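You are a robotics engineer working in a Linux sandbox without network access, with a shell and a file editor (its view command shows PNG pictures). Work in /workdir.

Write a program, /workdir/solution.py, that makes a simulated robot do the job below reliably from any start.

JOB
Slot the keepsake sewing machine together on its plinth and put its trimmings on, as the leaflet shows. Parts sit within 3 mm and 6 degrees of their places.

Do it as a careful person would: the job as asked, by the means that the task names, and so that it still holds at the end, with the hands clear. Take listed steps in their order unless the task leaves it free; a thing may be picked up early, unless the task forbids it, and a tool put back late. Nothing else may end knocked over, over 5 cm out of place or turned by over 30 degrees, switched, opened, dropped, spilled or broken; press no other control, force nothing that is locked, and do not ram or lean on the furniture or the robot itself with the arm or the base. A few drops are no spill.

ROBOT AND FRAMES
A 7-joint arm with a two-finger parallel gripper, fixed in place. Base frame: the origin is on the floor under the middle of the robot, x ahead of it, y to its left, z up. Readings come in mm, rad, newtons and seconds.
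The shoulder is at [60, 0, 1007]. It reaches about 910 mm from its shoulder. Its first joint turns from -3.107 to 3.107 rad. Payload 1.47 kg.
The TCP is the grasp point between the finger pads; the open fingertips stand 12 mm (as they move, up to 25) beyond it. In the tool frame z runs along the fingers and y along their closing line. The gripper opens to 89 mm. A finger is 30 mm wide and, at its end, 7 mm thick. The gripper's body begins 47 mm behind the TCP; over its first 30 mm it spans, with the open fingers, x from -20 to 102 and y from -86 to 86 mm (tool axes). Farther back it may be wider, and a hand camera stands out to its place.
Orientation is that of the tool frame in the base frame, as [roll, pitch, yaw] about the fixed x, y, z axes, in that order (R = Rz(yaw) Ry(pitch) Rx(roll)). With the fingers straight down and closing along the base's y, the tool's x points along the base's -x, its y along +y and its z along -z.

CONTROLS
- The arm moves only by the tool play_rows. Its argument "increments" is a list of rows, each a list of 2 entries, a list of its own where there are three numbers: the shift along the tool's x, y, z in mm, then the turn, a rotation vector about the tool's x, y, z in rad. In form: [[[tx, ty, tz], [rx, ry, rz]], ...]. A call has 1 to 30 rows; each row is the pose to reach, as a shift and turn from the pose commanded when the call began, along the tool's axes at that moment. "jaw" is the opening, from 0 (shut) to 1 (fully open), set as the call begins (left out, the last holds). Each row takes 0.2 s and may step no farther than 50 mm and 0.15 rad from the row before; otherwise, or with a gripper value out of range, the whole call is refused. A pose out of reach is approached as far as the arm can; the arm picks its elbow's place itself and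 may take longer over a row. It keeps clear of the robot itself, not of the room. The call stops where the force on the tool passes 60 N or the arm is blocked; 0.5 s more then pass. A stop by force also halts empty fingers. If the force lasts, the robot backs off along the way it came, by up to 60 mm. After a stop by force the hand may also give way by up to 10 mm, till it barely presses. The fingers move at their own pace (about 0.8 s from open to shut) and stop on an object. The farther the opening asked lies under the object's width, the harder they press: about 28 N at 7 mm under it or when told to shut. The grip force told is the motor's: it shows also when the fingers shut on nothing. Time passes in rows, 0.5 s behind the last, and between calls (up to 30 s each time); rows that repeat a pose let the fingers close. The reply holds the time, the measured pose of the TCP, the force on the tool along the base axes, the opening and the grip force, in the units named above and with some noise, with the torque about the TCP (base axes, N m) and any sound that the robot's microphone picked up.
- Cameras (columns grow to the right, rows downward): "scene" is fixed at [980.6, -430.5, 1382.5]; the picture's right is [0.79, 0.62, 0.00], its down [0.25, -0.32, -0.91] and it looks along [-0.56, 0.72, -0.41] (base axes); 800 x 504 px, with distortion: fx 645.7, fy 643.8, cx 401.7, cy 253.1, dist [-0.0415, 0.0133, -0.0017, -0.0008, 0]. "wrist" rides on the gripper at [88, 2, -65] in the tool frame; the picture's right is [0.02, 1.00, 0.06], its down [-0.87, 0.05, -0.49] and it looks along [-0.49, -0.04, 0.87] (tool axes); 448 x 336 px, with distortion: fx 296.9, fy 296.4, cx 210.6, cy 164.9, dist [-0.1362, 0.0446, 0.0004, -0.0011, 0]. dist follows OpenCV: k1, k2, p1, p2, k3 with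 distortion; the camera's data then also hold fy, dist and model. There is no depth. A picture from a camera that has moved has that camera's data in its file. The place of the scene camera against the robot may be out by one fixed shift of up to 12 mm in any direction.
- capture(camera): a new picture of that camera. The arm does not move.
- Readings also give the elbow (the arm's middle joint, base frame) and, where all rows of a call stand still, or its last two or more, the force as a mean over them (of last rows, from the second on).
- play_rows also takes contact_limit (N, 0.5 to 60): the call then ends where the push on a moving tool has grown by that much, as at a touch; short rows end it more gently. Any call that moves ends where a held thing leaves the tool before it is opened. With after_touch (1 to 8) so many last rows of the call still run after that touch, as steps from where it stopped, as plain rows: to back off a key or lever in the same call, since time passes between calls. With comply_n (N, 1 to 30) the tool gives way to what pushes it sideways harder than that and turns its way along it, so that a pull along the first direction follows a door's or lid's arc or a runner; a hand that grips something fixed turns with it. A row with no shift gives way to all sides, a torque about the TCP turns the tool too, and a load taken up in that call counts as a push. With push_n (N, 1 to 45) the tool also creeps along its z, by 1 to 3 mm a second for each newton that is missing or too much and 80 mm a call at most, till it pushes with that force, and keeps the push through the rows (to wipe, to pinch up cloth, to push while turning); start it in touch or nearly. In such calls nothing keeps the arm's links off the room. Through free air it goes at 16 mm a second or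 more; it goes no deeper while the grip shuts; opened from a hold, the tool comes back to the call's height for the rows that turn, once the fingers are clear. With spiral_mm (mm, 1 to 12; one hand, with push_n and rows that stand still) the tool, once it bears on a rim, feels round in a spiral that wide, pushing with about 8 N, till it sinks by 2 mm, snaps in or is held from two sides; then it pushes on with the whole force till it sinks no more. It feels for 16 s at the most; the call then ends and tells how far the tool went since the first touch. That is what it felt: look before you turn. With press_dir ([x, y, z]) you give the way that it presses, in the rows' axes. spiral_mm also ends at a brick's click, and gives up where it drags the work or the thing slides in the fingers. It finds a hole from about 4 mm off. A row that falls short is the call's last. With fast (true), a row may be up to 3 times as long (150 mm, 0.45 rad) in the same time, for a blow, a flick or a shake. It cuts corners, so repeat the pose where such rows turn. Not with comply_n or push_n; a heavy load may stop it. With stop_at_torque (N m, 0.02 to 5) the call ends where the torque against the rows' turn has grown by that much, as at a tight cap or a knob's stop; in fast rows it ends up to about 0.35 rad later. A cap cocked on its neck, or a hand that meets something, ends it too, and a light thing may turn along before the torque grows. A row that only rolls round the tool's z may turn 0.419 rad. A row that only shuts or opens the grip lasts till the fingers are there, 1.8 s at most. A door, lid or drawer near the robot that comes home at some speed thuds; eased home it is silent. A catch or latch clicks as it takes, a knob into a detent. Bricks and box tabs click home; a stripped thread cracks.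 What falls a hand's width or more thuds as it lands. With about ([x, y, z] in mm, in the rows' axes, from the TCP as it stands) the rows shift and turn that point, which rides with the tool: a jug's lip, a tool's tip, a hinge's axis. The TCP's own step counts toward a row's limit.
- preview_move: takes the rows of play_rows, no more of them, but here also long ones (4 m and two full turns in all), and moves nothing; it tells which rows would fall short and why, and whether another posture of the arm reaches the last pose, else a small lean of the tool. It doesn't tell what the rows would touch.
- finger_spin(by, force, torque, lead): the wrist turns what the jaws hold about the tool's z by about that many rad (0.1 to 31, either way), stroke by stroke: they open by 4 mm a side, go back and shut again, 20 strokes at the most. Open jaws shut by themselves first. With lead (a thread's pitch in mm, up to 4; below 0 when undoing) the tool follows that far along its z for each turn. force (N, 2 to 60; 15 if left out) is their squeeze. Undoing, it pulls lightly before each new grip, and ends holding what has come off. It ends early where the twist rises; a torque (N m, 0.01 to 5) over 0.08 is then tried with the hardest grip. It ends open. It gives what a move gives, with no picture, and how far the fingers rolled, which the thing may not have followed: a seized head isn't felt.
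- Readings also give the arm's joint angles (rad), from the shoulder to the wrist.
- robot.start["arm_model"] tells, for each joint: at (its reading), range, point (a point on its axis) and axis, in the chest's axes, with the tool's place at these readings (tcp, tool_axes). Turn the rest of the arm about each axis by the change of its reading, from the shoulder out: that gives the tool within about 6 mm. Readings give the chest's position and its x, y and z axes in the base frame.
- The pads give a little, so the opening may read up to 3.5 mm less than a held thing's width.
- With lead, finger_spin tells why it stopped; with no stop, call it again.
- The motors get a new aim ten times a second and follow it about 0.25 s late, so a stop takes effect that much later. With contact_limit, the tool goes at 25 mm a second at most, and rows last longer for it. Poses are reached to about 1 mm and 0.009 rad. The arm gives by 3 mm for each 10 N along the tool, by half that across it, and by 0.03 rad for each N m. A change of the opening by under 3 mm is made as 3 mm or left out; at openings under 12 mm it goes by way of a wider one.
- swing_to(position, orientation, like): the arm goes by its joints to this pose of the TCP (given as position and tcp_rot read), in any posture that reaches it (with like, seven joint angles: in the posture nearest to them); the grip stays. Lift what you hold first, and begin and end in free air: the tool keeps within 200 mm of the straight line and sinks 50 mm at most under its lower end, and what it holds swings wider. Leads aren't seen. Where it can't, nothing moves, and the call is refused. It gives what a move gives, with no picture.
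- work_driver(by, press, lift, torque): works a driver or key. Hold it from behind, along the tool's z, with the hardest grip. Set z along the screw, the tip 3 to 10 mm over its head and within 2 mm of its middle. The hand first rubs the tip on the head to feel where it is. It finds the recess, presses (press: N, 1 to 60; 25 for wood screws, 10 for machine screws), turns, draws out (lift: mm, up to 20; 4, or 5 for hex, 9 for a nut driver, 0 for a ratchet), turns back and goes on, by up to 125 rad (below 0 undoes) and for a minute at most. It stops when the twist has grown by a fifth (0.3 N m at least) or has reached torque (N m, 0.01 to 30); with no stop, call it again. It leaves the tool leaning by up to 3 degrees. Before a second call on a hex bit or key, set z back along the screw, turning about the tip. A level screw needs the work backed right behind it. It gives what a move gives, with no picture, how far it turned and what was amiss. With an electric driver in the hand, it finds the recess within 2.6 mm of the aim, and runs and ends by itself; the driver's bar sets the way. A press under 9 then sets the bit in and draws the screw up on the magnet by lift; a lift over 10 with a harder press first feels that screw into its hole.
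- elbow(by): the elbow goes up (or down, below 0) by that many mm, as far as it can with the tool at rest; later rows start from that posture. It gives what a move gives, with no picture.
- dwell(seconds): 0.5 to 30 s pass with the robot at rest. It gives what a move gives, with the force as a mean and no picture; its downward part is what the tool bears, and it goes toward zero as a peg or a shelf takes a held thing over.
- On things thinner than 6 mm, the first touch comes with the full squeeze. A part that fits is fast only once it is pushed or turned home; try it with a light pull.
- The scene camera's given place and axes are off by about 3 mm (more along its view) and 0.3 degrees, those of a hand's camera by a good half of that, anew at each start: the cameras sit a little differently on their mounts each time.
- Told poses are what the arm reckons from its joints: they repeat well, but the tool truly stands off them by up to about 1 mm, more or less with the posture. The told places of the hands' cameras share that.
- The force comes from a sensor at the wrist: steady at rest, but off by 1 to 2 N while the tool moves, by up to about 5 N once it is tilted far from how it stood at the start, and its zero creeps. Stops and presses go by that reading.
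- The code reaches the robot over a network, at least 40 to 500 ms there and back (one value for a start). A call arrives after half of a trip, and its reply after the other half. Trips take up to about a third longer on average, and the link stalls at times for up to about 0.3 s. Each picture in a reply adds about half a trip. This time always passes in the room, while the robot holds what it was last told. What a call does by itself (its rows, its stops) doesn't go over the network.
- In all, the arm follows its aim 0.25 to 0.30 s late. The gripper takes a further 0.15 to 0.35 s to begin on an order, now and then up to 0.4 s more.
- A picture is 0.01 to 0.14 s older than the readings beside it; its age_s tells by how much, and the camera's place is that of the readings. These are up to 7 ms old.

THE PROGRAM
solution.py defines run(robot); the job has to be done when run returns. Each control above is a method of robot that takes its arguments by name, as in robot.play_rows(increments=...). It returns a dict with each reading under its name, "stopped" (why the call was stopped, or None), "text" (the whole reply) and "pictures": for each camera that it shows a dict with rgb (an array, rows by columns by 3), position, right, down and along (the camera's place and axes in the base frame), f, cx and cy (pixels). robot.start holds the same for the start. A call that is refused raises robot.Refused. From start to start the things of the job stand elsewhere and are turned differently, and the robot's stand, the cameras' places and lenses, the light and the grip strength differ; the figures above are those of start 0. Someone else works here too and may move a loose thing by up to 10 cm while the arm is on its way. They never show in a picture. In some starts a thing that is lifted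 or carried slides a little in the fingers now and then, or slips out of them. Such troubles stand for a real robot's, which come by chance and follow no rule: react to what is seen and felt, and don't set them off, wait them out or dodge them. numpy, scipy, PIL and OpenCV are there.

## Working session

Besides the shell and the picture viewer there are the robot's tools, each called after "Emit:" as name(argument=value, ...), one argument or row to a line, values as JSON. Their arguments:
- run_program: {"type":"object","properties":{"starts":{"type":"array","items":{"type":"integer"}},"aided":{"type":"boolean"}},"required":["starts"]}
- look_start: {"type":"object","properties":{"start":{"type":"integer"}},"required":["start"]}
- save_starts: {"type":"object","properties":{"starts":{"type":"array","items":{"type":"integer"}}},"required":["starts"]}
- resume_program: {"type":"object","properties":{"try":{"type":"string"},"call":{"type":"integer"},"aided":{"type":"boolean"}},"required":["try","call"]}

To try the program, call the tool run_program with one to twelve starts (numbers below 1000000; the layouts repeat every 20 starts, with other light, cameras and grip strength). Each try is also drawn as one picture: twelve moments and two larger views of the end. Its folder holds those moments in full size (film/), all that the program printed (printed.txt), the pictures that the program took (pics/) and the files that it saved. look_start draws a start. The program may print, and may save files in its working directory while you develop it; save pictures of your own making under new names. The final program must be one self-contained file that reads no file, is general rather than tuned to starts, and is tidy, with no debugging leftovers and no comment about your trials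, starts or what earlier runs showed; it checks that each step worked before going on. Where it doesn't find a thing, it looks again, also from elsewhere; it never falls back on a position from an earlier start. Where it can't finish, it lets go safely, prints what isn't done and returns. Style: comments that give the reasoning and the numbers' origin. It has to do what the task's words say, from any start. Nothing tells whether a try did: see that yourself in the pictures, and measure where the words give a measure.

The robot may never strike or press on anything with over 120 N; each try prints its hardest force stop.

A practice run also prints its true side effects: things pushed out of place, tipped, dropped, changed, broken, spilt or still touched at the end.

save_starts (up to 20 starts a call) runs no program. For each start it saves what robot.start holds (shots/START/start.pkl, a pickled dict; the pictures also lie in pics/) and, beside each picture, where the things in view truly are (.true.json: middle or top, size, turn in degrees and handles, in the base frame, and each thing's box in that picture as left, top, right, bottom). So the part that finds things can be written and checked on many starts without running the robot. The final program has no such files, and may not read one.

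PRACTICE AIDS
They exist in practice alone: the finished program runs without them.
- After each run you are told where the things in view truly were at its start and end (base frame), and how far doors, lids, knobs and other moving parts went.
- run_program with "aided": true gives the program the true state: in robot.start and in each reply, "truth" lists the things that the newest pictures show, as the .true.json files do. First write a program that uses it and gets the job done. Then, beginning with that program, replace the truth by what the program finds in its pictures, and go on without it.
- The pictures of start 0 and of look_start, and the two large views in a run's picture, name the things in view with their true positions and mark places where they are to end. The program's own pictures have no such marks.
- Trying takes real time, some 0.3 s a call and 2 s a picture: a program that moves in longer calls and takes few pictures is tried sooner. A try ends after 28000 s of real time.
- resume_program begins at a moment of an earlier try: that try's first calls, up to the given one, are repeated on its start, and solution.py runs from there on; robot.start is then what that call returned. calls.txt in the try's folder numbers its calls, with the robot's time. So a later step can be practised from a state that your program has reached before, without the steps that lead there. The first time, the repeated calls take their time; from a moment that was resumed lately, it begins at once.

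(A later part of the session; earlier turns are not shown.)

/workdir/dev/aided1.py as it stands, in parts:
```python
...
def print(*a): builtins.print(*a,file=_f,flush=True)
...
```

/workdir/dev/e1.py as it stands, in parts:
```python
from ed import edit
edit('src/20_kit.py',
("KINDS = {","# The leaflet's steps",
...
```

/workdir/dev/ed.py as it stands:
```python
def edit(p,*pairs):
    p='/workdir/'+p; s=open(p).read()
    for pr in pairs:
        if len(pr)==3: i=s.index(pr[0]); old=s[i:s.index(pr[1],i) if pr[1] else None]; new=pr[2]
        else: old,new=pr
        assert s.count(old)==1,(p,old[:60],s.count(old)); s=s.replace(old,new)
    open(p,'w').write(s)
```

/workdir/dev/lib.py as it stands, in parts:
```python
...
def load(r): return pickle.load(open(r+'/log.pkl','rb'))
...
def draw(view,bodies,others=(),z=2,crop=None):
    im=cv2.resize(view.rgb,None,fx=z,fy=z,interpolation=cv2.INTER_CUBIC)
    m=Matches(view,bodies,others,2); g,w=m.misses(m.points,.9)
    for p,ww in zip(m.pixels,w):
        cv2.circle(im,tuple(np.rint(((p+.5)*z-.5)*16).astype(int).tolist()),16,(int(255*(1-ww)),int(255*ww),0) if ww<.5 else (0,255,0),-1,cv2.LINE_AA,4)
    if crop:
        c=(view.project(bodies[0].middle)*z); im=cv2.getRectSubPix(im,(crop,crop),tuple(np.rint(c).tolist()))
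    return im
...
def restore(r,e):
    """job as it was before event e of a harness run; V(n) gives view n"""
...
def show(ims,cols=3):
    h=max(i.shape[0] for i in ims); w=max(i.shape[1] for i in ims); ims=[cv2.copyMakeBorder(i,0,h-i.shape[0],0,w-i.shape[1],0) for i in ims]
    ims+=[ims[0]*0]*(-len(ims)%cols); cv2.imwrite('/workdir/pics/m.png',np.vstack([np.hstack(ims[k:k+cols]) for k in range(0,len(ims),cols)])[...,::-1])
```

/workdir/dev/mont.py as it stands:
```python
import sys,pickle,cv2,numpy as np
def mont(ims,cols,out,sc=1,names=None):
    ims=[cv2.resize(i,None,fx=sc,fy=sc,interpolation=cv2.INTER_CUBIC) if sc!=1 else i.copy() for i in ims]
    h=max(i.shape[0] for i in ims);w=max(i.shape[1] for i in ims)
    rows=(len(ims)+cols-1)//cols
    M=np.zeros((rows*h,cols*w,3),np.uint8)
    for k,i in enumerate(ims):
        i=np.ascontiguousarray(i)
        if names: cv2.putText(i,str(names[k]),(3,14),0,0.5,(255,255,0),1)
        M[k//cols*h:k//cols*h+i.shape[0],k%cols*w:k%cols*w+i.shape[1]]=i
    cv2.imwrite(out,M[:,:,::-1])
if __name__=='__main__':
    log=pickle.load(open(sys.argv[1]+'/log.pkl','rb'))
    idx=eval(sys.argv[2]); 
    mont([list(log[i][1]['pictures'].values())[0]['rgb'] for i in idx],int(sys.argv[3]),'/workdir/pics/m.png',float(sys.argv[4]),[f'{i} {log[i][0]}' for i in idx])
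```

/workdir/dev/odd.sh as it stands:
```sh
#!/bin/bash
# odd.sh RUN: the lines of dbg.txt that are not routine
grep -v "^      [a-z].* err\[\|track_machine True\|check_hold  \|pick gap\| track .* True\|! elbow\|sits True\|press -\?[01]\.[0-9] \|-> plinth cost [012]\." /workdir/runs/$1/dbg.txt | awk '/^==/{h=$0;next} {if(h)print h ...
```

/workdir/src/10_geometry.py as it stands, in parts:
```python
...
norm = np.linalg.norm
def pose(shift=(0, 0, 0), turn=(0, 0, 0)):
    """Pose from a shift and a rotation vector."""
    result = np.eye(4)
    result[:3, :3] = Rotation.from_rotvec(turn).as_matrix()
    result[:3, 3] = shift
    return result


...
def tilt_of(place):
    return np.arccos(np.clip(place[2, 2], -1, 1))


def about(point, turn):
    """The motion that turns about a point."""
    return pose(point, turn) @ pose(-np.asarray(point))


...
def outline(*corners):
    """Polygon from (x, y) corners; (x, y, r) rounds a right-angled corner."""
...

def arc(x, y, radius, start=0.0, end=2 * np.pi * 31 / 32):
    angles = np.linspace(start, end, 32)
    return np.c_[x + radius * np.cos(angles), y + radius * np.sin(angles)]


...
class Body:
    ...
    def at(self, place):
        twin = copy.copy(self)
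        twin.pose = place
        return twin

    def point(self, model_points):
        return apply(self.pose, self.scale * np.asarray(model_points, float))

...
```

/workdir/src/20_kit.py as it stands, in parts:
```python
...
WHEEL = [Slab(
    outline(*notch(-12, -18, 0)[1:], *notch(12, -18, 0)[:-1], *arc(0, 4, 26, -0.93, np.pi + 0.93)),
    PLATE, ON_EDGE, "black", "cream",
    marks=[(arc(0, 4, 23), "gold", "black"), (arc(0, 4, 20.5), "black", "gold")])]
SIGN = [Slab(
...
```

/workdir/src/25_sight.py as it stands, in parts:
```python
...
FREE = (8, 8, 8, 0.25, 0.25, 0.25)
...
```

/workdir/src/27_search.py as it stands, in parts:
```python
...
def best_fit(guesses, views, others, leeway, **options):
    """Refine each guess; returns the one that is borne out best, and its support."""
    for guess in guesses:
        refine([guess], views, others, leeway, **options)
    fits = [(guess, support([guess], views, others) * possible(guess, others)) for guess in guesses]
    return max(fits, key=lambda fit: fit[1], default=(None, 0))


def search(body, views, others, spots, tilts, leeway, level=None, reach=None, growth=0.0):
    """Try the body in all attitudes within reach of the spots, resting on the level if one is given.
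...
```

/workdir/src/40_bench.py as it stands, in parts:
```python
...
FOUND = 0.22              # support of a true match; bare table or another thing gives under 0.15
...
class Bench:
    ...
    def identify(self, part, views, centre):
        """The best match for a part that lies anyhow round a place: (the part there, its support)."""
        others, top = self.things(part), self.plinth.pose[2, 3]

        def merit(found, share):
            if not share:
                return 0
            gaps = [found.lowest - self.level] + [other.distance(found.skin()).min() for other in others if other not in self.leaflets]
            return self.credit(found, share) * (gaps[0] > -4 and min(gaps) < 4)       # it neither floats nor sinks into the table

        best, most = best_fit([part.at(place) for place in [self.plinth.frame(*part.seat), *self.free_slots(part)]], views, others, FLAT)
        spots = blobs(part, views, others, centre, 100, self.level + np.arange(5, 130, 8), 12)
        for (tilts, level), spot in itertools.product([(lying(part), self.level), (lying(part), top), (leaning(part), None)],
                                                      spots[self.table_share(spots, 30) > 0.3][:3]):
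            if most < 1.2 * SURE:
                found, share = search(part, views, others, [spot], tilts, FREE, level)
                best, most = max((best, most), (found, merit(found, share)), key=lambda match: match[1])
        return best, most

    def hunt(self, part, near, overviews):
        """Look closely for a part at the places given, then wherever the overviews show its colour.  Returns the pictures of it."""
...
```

```bash
cd /workdir/dev && ./odd.sh 020_start104 150 | grep -v "identify\|TRUTH\|press 1[0-9]\|press 2" | sed -n 12,50p; grep -n "e6[2-9] \|e11[3-9] " ../runs/020_start104/dbg.txt | cut -c1-140; cat v2.py; python - <<'P'
from lib import *
ims=[]
for e in (66,117):
    job,b,V,ev,log=restore('020_start104',e); p=b.parts[3]; p.pose=b.arm.pose@job.held
    vs=[V(n) for n in ev['args'][1]]
    ims+=[draw(vs[0],[p],z=3,crop=480),draw(vs[1],[p],z=6,crop=480)]
job,b,V,ev,log=restore('020_start104',112); p=b.parts[3]
ims+=[draw(V(110),[p],z=4,crop=480),draw(V(113),[p],z=3,crop=480)]
show(ims,3)
P
```

```text
  [e110 p111] hunt hand wheel err[-0.3 -2.7 -1.2] t90/90 (11s)
  [e112 p111] transfer hand wheel -> plinth cost 7.3 w49 open59 lean 0.79 room 1.8
     feel 3 short 5.6 [1.6, -0.4, 0.6]
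  [e161 p164] hunt hand wheel err[ 0.3 -2.  -1.2] t90/90 (8s)
  [e163 p164] transfer hand wheel -> plinth cost 7.3 w49 open59 lean 0.79 room 1.8
     feel 3 short 5.9 [0.6, -1.0, 1.1]
  [e212 p217] hunt hand wheel err[-0.5 -1.7 -1.2] t90/90 (10s)
  [e214 p217] transfer hand wheel -> plinth cost 7.3 w49 open59 lean 0.79 room 1.8
     feel 3 short 5.6 [0.6, -0.8, 1.3]
  [e263 p270] hunt hand wheel err[ 0.2 -1.  -1.2] t90/90 (10s)
  [e265 p270] transfer hand wheel -> plinth cost 7.6 w49 open59 lean 0.63 room 2.0
     feel 3 short 5.8 [0.5, -0.8, 1.0]
== spool deck t=1601 real=2279 [ 1.5  0.7 -0.2  1.5 -0.7  1.5  2.4]
  SETBACK TEST DROP at 0.43 z=819 gap 35.6
  [e277 p286] take_stock lost: (25s)
  [e286 p289] hunt spool deck err[ 0.2 -1.2 -0.4] t24/25 (12s)
  [e291 p293] check_hold SLID [0.49, 0.5] [-1.5 -0.1  1.9 -0.9] err[-0.5 -1.8 -2. ] t0/1
== purple spool t=1774 real=2423 [-1.4 -0.4  2.1  2.   0.6  1.   1.4]
     ! swing_to [] None z=1023
     ! swing_to [] None z=1021
  SETBACK TEST DROP at 0.31 z=802 gap 21.6
  [e309 p313] take_stock lost: (20s)
  [e316 p316] hunt purple spool err[-0.4 -0.9 -0.8] t0/0 (10s)
== thimble t=1903 real=2528 [ 0.2  0.3  0.7  2.  -0.   0.9 -1.5]
  [e334 p332] sits False 0.42 [ -0.2  -0.7   4.2  -0.2  -0.  -30.2] err[ 0.5 -1.1 -0.9] t0/0
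== heart sign t=2034 real=2675 [ 0.5  0.5  0.3  1.8 -0.2  0.8  0.5]
END t=2131 real=2772 built 10
92:  [e63 p60] track hand wheel True 0.47 err[ 1.9 -0.3 -0.1] t109/112
93:  [e62 p60] pick gap 48.4 (16s)
95:  [e64 p62] check_hold  [0.46, 0.48] [1.1 0.1 0.2 3.8] err[ 0.7 -1.2  0.9] t0/20
96:  [e65 p62] track_machine True 0.41 [0.3 0.2 0.6 0.1] err[ 1.1 -1.2  0.3] t0/0
97:  [e66 p64] check_hold  [0.46, 0.48] [ 1.  -0.1  0.6  3.7] err[ 0.4 -1.   1.6] t0/20
98:  [e67 p64] track_machine True 0.4 [ 0.4 -0.6  0.  -0. ] err[ 1.5 -1.8  0.3] t0/0
100:  [e68 p66] check_hold  [0.46, 0.48] [0.5 0.  0.3 3.4] err[ 0.8 -0.8  1.5] t0/21
101:  [e69 p66] track_machine True 0.4 [ 0.   0.1  0.  -0. ] err[ 1.5 -0.7  0.3] t0/0
171:  [e114 p113] track hand wheel True 0.5 err[-1.3 -2.4 -1.2] t90/90
173:  [e113 p113] pick gap 48.4 (12s)
174:  [e115 p115] check_hold  [0.46, 0.46] [ 0.5  0.1 -0.2  0.4] err[ 0.7 -2.9  0.5] t0/53
175:  [e116 p115] track_machine True 0.43 [ 1.2 -1.1 -0.1  0.2] err[ 1.6 -1.3 -0.2] t0/0
176:  [e117 p117] check_hold  [0.46, 0.47] [ 0.   0.  -0.3 -0. ] err[ 0.1 -2.   1. ] t0/54
177:  [e118 p117] track_machine True 0.43 [ 0.1  0.   0.1 -0. ] err[ 1.7 -1.2 -0. ] t0/0
180:  [e119 p119] check_hold  [0.47, 0.47] [ 0.3 -0.  -0.4  1.6] err[ 0.7 -2.1  0.3] t0/54
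from lib import *
job,b,V,ev,log=restore(sys.argv[1],int(sys.argv[2])); p=b.parts[int(sys.argv[3])]; vs=[V(n) for n in range(ev['n']-3,ev['n'])]
print(apply(inv(b.plinth.pose),p.middle)/p.scale,(inv(b.plinth.pose)@p.pose)[:3,2],[(t.name,round(t.distance(p.skin()).min(),1)) for t in b.things(p) if t.distance(p.skin()).min()<30])
show([draw(v,[p],b.things(p),2,400) for v in vs],3)
```

View /workdir/pics/m.png

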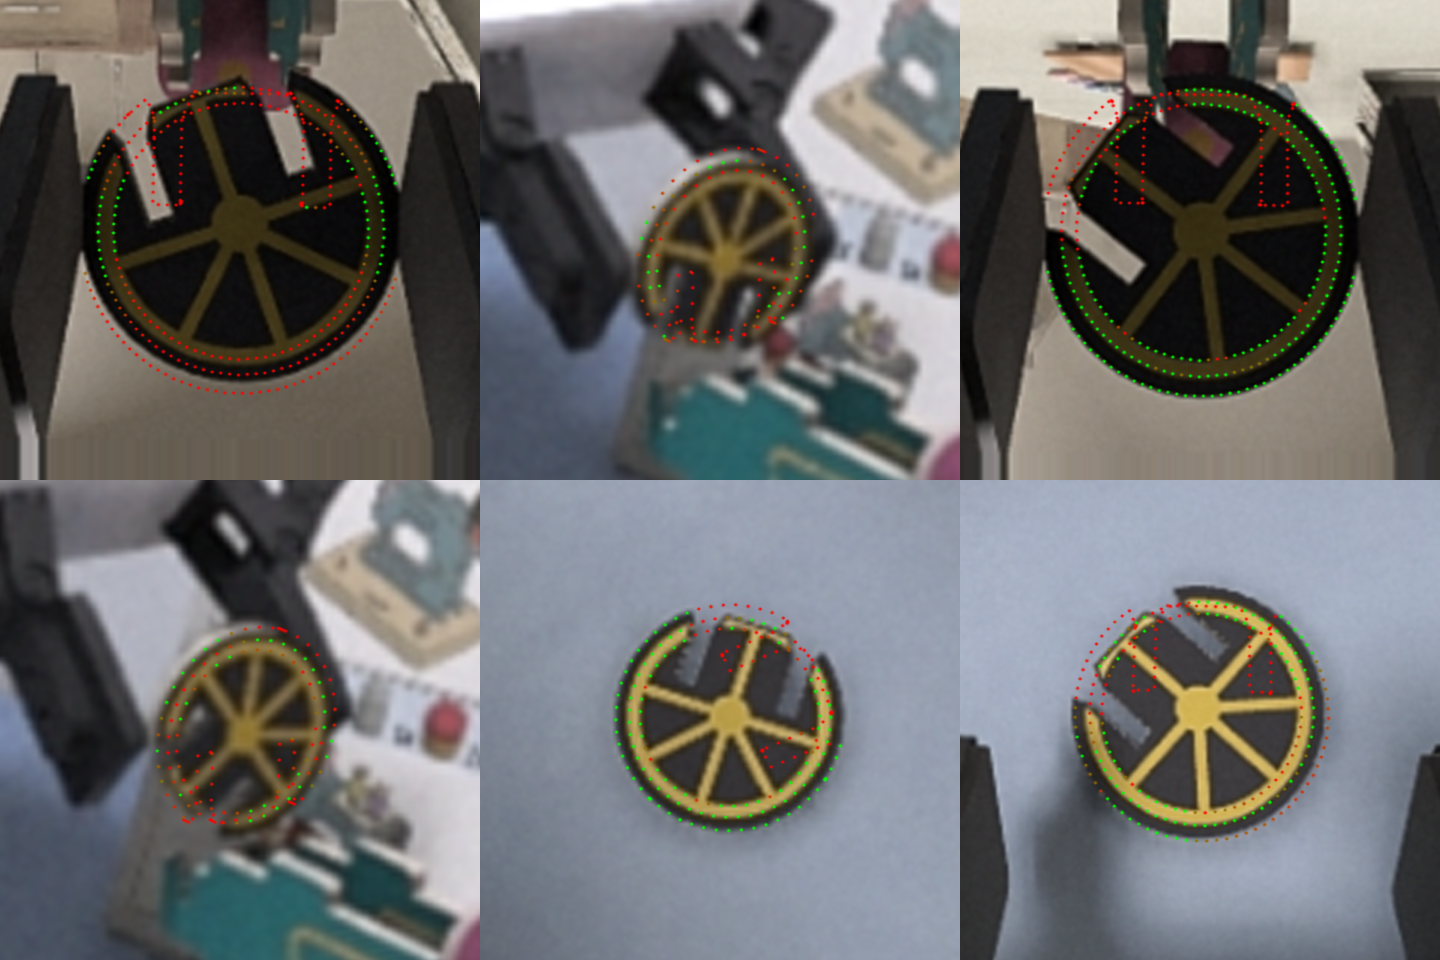

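```bash
cd /workdir/dev && python - <<'P'
from ed import edit
edit('src/20_kit.py',('''marks=[(arc(0, 4, 23), "gold", "black"), (arc(0, 4, 20.5), "black", "gold")])]''',
'''marks=[(outline(*arc(0, 4, 23, -0.85, np.pi + 0.85), *arc(0, 4, 20.5, np.pi + 0.8, -0.8)), "gold", "black")])]
HUB = (0, 0, 4)'''))
edit('src/10_geometry.py',("def arc(x, y, radius, start=0.0, end=2 * np.pi * 31 / 32):","def arc(x, y, radius, start, end):"))
edit('src/40_bench.py',('''                found, share = search(part, views, others, [spot], tilts, FREE, level)
''','''                found, share = search(part, views, others, [spot], tilts, FREE, level)
                if share > FOUND / 2 and part.solids is WHEEL:       # its rim fits however it is spun
                    spins = [about(found.point(HUB), angle * found.pose[:3, 1]) for angle in np.arange(0, 2 * np.pi, 0.15)]
                    found, share = best_fit([found.at(spin @ found.pose) for spin in spins], views, others, FREE)
'''))
P
cat > id2.py <<'P'
"""replay identify calls near the truth for given part indices"""
from lib import *
K={'side':'machine side','yellow spool':'yellow mini','purple spool':'purple mini'}
idx=eval(sys.argv[1])
for r in sys.argv[2:]:
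    E=pickle.load(open(f'/workdir/runs/{r}/events.pkl','rb')); k=0
    for e,x in enumerate(E):
        if x['tag']!='identify' or x['args'][0] not in idx or k>=3: continue
        job,b,V,ev,log=restore(r,e); p=b.parts[ev['args'][0]]
        T=min([t for n in ev['args'][1] for t in log[n][1]['truth'] if K.get(p.name,p.name) in t['name']],key=lambda t:norm(t['centre']-ev['args'][2]),default=None)
        if T is None or norm(T['centre']-ev['args'][2])>110: continue
        k+=1; b.bare=restore(r,max(j for j in range(e) if E[j]['bare']))[1].bare
        vs=[V(n) for n in ev['args'][1]]; t=time.time(); f,s=b.identify(p,vs,ev['args'][2])
        print(r,e,p.name,'%.2f'%s,'err',f.middle-T['centre'],'tilt %.0f/%.0f yaw %.0f/%.0f'%(np.degrees(tilt_of(f.pose)),T['tilt'],np.degrees(np.arctan2(f.pose[1,0],f.pose[0,0]))%180,T['yaw']%180),'%.0fs'%(time.time()-t),flush=True)
P
timeout 560 python id2.py "[3]" 020_start104 020_start87 020_start94 016_start45 017_start40
```

```text
020_start104 60 hand wheel 0.54 err [ 1.14 -1.45 -0.02] tilt 112/112 yaw 45/46 3s
020_start104 111 hand wheel 0.61 err [ 0.73 -1.63 -1.25] tilt 86/90 yaw 66/66 3s
020_start104 162 hand wheel 0.60 err [ 0.23 -1.45  0.  ] tilt 90/90 yaw 98/98 3s
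020_start87 59 hand wheel 0.59 err [-0.13  0.49 -0.59] tilt 90/90 yaw 166/166 3s
020_start87 76 hand wheel 0.59 err [-0.24  0.41 -0.63] tilt 89/90 yaw 167/166 3s
020_start87 127 hand wheel 0.59 err [-0.34  0.24 -0.53] tilt 90/90 yaw 61/61 3s
020_start94 149 hand wheel 0.60 err [ 0.19 -0.65 -0.41] tilt 90/90 yaw 145/145 3s
016_start45 42 hand wheel 0.53 err [-0.58  0.85 -0.01] tilt 89/90 yaw 113/113 3s
016_start45 51 hand wheel 0.51 err [-0.56 -0.08  0.13] tilt 90/90 yaw 174/174 3s
016_start45 70 hand wheel 0.27 err [ 29.21  56.93 -72.51] tilt 106/8 yaw 119/167 37s
017_start40 94 hand wheel 0.52 err [ 0.07 -0.81 -0.7 ] tilt 90/90 yaw 152/152 3s
017_start40 103 hand wheel 0.55 err [ 0.36 -0.32 -1.35] tilt 89/90 yaw 23/23 3s
```

```bash
cd /workdir/dev && ./odd.sh 020_start94 150 | grep -v "identify\|take_stock\|swing_to\|-> .* None" | awk '/^ +press/{p=p" "$2; next} /TRUTH/{t++; next} {if(p)print "     presses"p; if(t) print "     moved x"t; p="";t=0; print}' | head -120
```

```text
  [e0 p12] survey level 743.5 scale 0.968 [0.73, 0.75, 0.91, 0.58, 0.47, 0.45, 0.45, 0.53, 0.68, 0.61, 0.5, 0.6, 0.51, 0.59, 0.42] err[ 0.3  0.  -0.9]
== side t=60 real=138 [ 0.4  0.5 -0.2  1.4  0.5  1.   2. ]
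  SETBACK TEST DROP at 0.17 z=879 gap 12.0
  [e17 p23] hunt side err[-0.4 -0.2  0.2] t96/96 (40s)
     moved x3
  [e24 p26] hunt side err[-0.2 -0.1 -0.3] t95/95 (19s)
  [e27 p26] transfer side -> parts stand cost 7.9 w27 open37 lean 0.80 room 4.0
     feel 5 short 9.7 [0.3, -1.0, 4.4]
  SETBACK the fingers met something beside the side
     moved x1
  [e35 p34] track hand wheel False 0.22 err[10.1 -6.1 -7.9] t0/25
  [e41 p34] track heart sign False 0.21 err[ 0.3 -0.  -0.2] t0/1
  [e43 p37] hunt side err[-0.2 -0.6 -0.2] t95/94 (142s)
  [e46 p37] transfer side -> parts stand cost 6.3 w27 open37 lean 0.65 room 3.1
     feel 5 short 14.2 [0.2, -0.8, 3.8]
  SETBACK the fingers met something beside the side
     moved x1
  [e60 p48] hunt side err[-0.6  0.1 -1.2] t94/94 (28s)
  [e63 p48] transfer side -> parts stand cost 6.8 w27 open33 lean 0.64 room 2.0
     feel 5 short 10.0 [0.2, 0.3, 4.2]
  SETBACK the fingers met something beside the side
  [e77 p56] track heart sign False 0.21 err[ 0.4 -1.3  0. ] t0/1
  [e79 p59] hunt side err[-0.4 -0.2 -0.2] t94/94 (20s)
  [e82 p59] transfer side -> parts stand cost 6.8 w27 open33 lean 0.64 room 1.8
     moved x1
  [e85 p63] check_hold SLID [0.28, 0.31] [ 0.9 -0.2 -1.7 -1.1] err[ 0.1 -0.3 -2. ] t1/3
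     moved x1
  [e89 p68] hunt side err[-0.2  0.3 -1. ] t1/1 (236s)
== side t=589 real=999 [ 0.3  0.5  0.4  1.7 -0.2  1.  -0.7]
  [e107 p84] sits False 0.33 [-0.1 -2.3  7.9 -1.7 -0.2  0.1] err[ 0.3  0.7 -2.2] t0/0
== head plate t=645 real=1087 [0.6 0.3 0.  1.8 0.1 1.  1.9]
  SETBACK TEST DROP at 0.13 z=861 gap 12.0
  [e124 p97] hunt head plate err[-0.6 -0.2 -1.5] t0/0 (23s)
== hand wheel t=755 real=1198 [ 0.6  0.5  0.2  1.5 -0.1  1.1  0.8]
  SETBACK TEST DROP at 0.63 z=842 gap 12.0
     moved x1
  [e142 p113] track yellow spool False 0.07 err[-36.3  58.2  -0.1] t0/0
  [e148 p116] hunt hand wheel err[ 0.2 -0.6 -1.6] t90/90 (13s)
  [e150 p116] transfer hand wheel -> plinth cost 7.6 w50 open60 lean 0.63 room 2.0
     feel 3 short 5.7 [1.0, 1.7, 0.7]
== spool deck t=865 real=1295 [ 0.2  0.3 -0.1  2.3  1.3  1.  -2.4]
  SETBACK TEST DROP at 0.12 z=818 gap 36.4
  [e171 p135] hunt spool deck err[-0.6 -0.3 -0.5] t16/16 (137s)
     presses 5.2 5.0 5.5 4.7 5.0 5.5 4.9 5.7 5.3 4.7 5.3 4.9 5.5 5.5 5.5 5.3 4.6 5.6 5.3 5.5 5.2
     moved x1
  [e222 p188] hunt spool deck err[-0.2 -0.4 -0.9] t0/0 (11s)
     presses 2.8 2.8
  [e233 p198] sits False 0.59 [  1.5   0.3   0.3  -0.6   8.8 179.8] err[-0.3 -1.6 -3.5] t0/5
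  [e235 p200] sits False 0.52 [ -1.    0.1   2.6  -0.7   5.8 179.7] err[-0.3 -1.6 -3.5] t0/5
  SETBACK the spool deck does not sit right
     ! play_rows ['out of reach, approached as far as the arm can: row 5 (row 5: the arm is stretched; short by 4.0 mm and 0.0 rad)'] None z=993
  [e246 p209] hunt spool deck err[-1.  -0.5 -0.6] t5/5 (41s)
  [e248 p209] sits False 0.52 [ 0.  -0.   0.   0.1  0.  -0.1] err[-1.  -0.5 -0.6] t5/5
  [e257 p217] sits False 0.61 [  2.7  -0.6   0.2  -1.9   0.2 179.9] err[-0.5 -0.3 -4.6] t0/0
  [e259 p219] sits False 0.52 [ -0.2  -0.1   4.   -0.6  -2.1 179.5] err[-0.5 -0.3 -4.6] t0/0
  SETBACK the spool deck does not sit right
     ! play_rows ['out of reach, approached as far as the arm can: row 5 (row 5: the arm is stretched; short by 6.0 mm and 0.0 rad)'] None z=991
  SETBACK the arm fell short
  [e270 p228] hunt spool deck err[-0.7 -0.8 -0.9] t0/0 (22s)
  [e272 p228] sits False 0.53 [ 0.  -0.2  0.1  0.1  0.  -0.1] err[-0.7 -0.8 -0.9] t0/0
  [e277 p232] check_hold SLID [0.41, 0.48] [-3.  -0.1  2.  -2.1] err[ 3.4 -0.8 -4.8] t2/0
     presses 2.4 2.4
  [e283 p238] sits False 0.64 [  -1.8   -2.2    2.6    2.4    0.  -180. ] err[ 3.6  2.2 -6.3] t0/0
  [e285 p240] sits False 0.59 [ -4.4  -1.8   6.3   0.1  -1.3 179.7] err[ 3.6  2.2 -6.3] t0/0
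  SETBACK the spool deck does not sit right
     ! play_rows ['out of reach, approached as far as the arm can: row 5 (row 5: the arm is stretched; short by 8.0 mm and 0.0 rad)'] None z=989
  SETBACK the arm fell short
  [e296 p249] hunt spool deck err[ -0.8  -0.4 -17.9] t179/0 (47s)
  [e303 p249] transfer spool deck -> table cost 5.9 w52 open58 lean 0.32 room 2.4 (14s)
     presses -2.7
  [e308 p258] hunt spool deck err[-1.3 -0.8 -0.9] t0/0 (9s)
     presses 2.0 2.0
== yellow spool t=1772 real=2378 [ 0.3  0.4  0.4  1.8 -0.2  1.  -2.3]
  [e328 p276] sits False 0.45 [   0.8    0.6    0.4   -1.9   -6.9 -134.8] err[-0.  -2.8 -1.6] t0/5
  [e330 p278] sits False 0.54 [  -0.1    1.4    2.4   -2.7   -5.8 -134.8] err[-0.  -2.8 -1.6] t0/5
  SETBACK the yellow spool does not sit right
     ! play_rows ['out of reach, approached as far as the arm can: row 5 (row 5: the arm is stretched; short by 5.0 mm and 0.0 rad)'] None z=996
  SETBACK the arm fell short
  [e340 p287] hunt yellow spool err[ 0.1 -0.5  0. ] t6/5 (17s)
  [e342 p287] sits False 0.5 [ -0.1   0.1  -0.    0.1  -8.3 -91.9] err[ 0.1 -0.5  0. ] t6/5
     presses 18.0 18.1
== purple spool t=1939 real=2535 [ 1.   0.4 -0.3  1.7  0.1  1.1  1.4]
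     presses 16.6
     moved x4
== thimble t=1986 real=2591 [ 1.   0.3 -0.4  1.8  0.2  1.   1.8]
     ! play_rows ['heard: thud'] None z=897
  SETBACK TEST DROP at 0.84 z=897 gap 22.0
  [e377 p320] hunt thimble err[-1.  -0.4 -1.4] t0/0 (19s)
== pincushion t=2130 real=2728 [ 0.7  0.3 -0.1  2.1  0.   0.8 -2.5]
  SETBACK TEST DROP at 0.16 z=808 gap 36.0
  [e396 p339] hunt pincushion err[-0.1 -0.7 -1.2] t90/86 (11s)
== heart sign t=2253 real=2821 [ 1.4  0.9 -0.5  1.4 -0.2  1.2 -1.1]
  SETBACK TEST DROP at 0.35 z=820 gap 57.2
  [e414 p358] hunt heart sign err[-0.3 -0.6 -1.1] t0/0 (9s)
     presses 10.9 11.1 10.8 10.9 10.7 10.7 10.9 10.6 10.6 10.8
END t=2510 real=3104 built 10
```

```bash
cd /workdir && ls && ls dev && wc -l src/*.py && cat dev/build.sh
```

```text
dbg.txt
dev
pics
runs
shots
solution.py
src
start0
aided1.py
base0.py
build.sh
cal.pkl
cal1.py
cal2.py
cal3.py
col1.py
col2.py
col3.py
col4.py
col5.py
drop.py
e1.py
ed.py
find1.py
fit1.py
harness.py
hold0.py
hold1.py
hold2.py
hold3.py
id2.py
lay.py
lf1.py
lf2.py
lf3.py
lib.py
mem.py
mont.py
nb.py
o0.txt
o1.txt
odd.sh
over1.py
p1.py
p2.py
p3.py
p4.py
p5.py
p6.py
post.py
q1.py
reach1.py
rect.py
rest1.py
resume.py
s57.py
shape1.py
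sp8.py
sp9.py
sum1.py
surv1.py
surv2.py
surv3.py
surv4.py
surv5.py
t_crush.py
t_elbow.py
t_feel.py
th1.py
th2.py
th3.py
tm1.py
v1.py
v2.py
  331 src/10_geometry.py
  121 src/20_kit.py
  206 src/25_sight.py
  118 src/27_search.py
  234 src/30_arm.py
  421 src/40_bench.py
  400 src/50_job.py
 1831 total
#!/bin/bash
# build.sh [extra files]: joins the sources into solution.py
cd /workdir; python - "$@" <<'P'
import glob,sys
open('solution.py','w').write('\n\n\n'.join(open(p).read().strip('\n') for p in sorted(glob.glob('src/*.py'))+sys.argv[1:])+'\n')
P
cd /tmp && python -c "import sys; sys.path.insert(0,'/workdir'); import solution" && wc -l /workdir/solution.py
```

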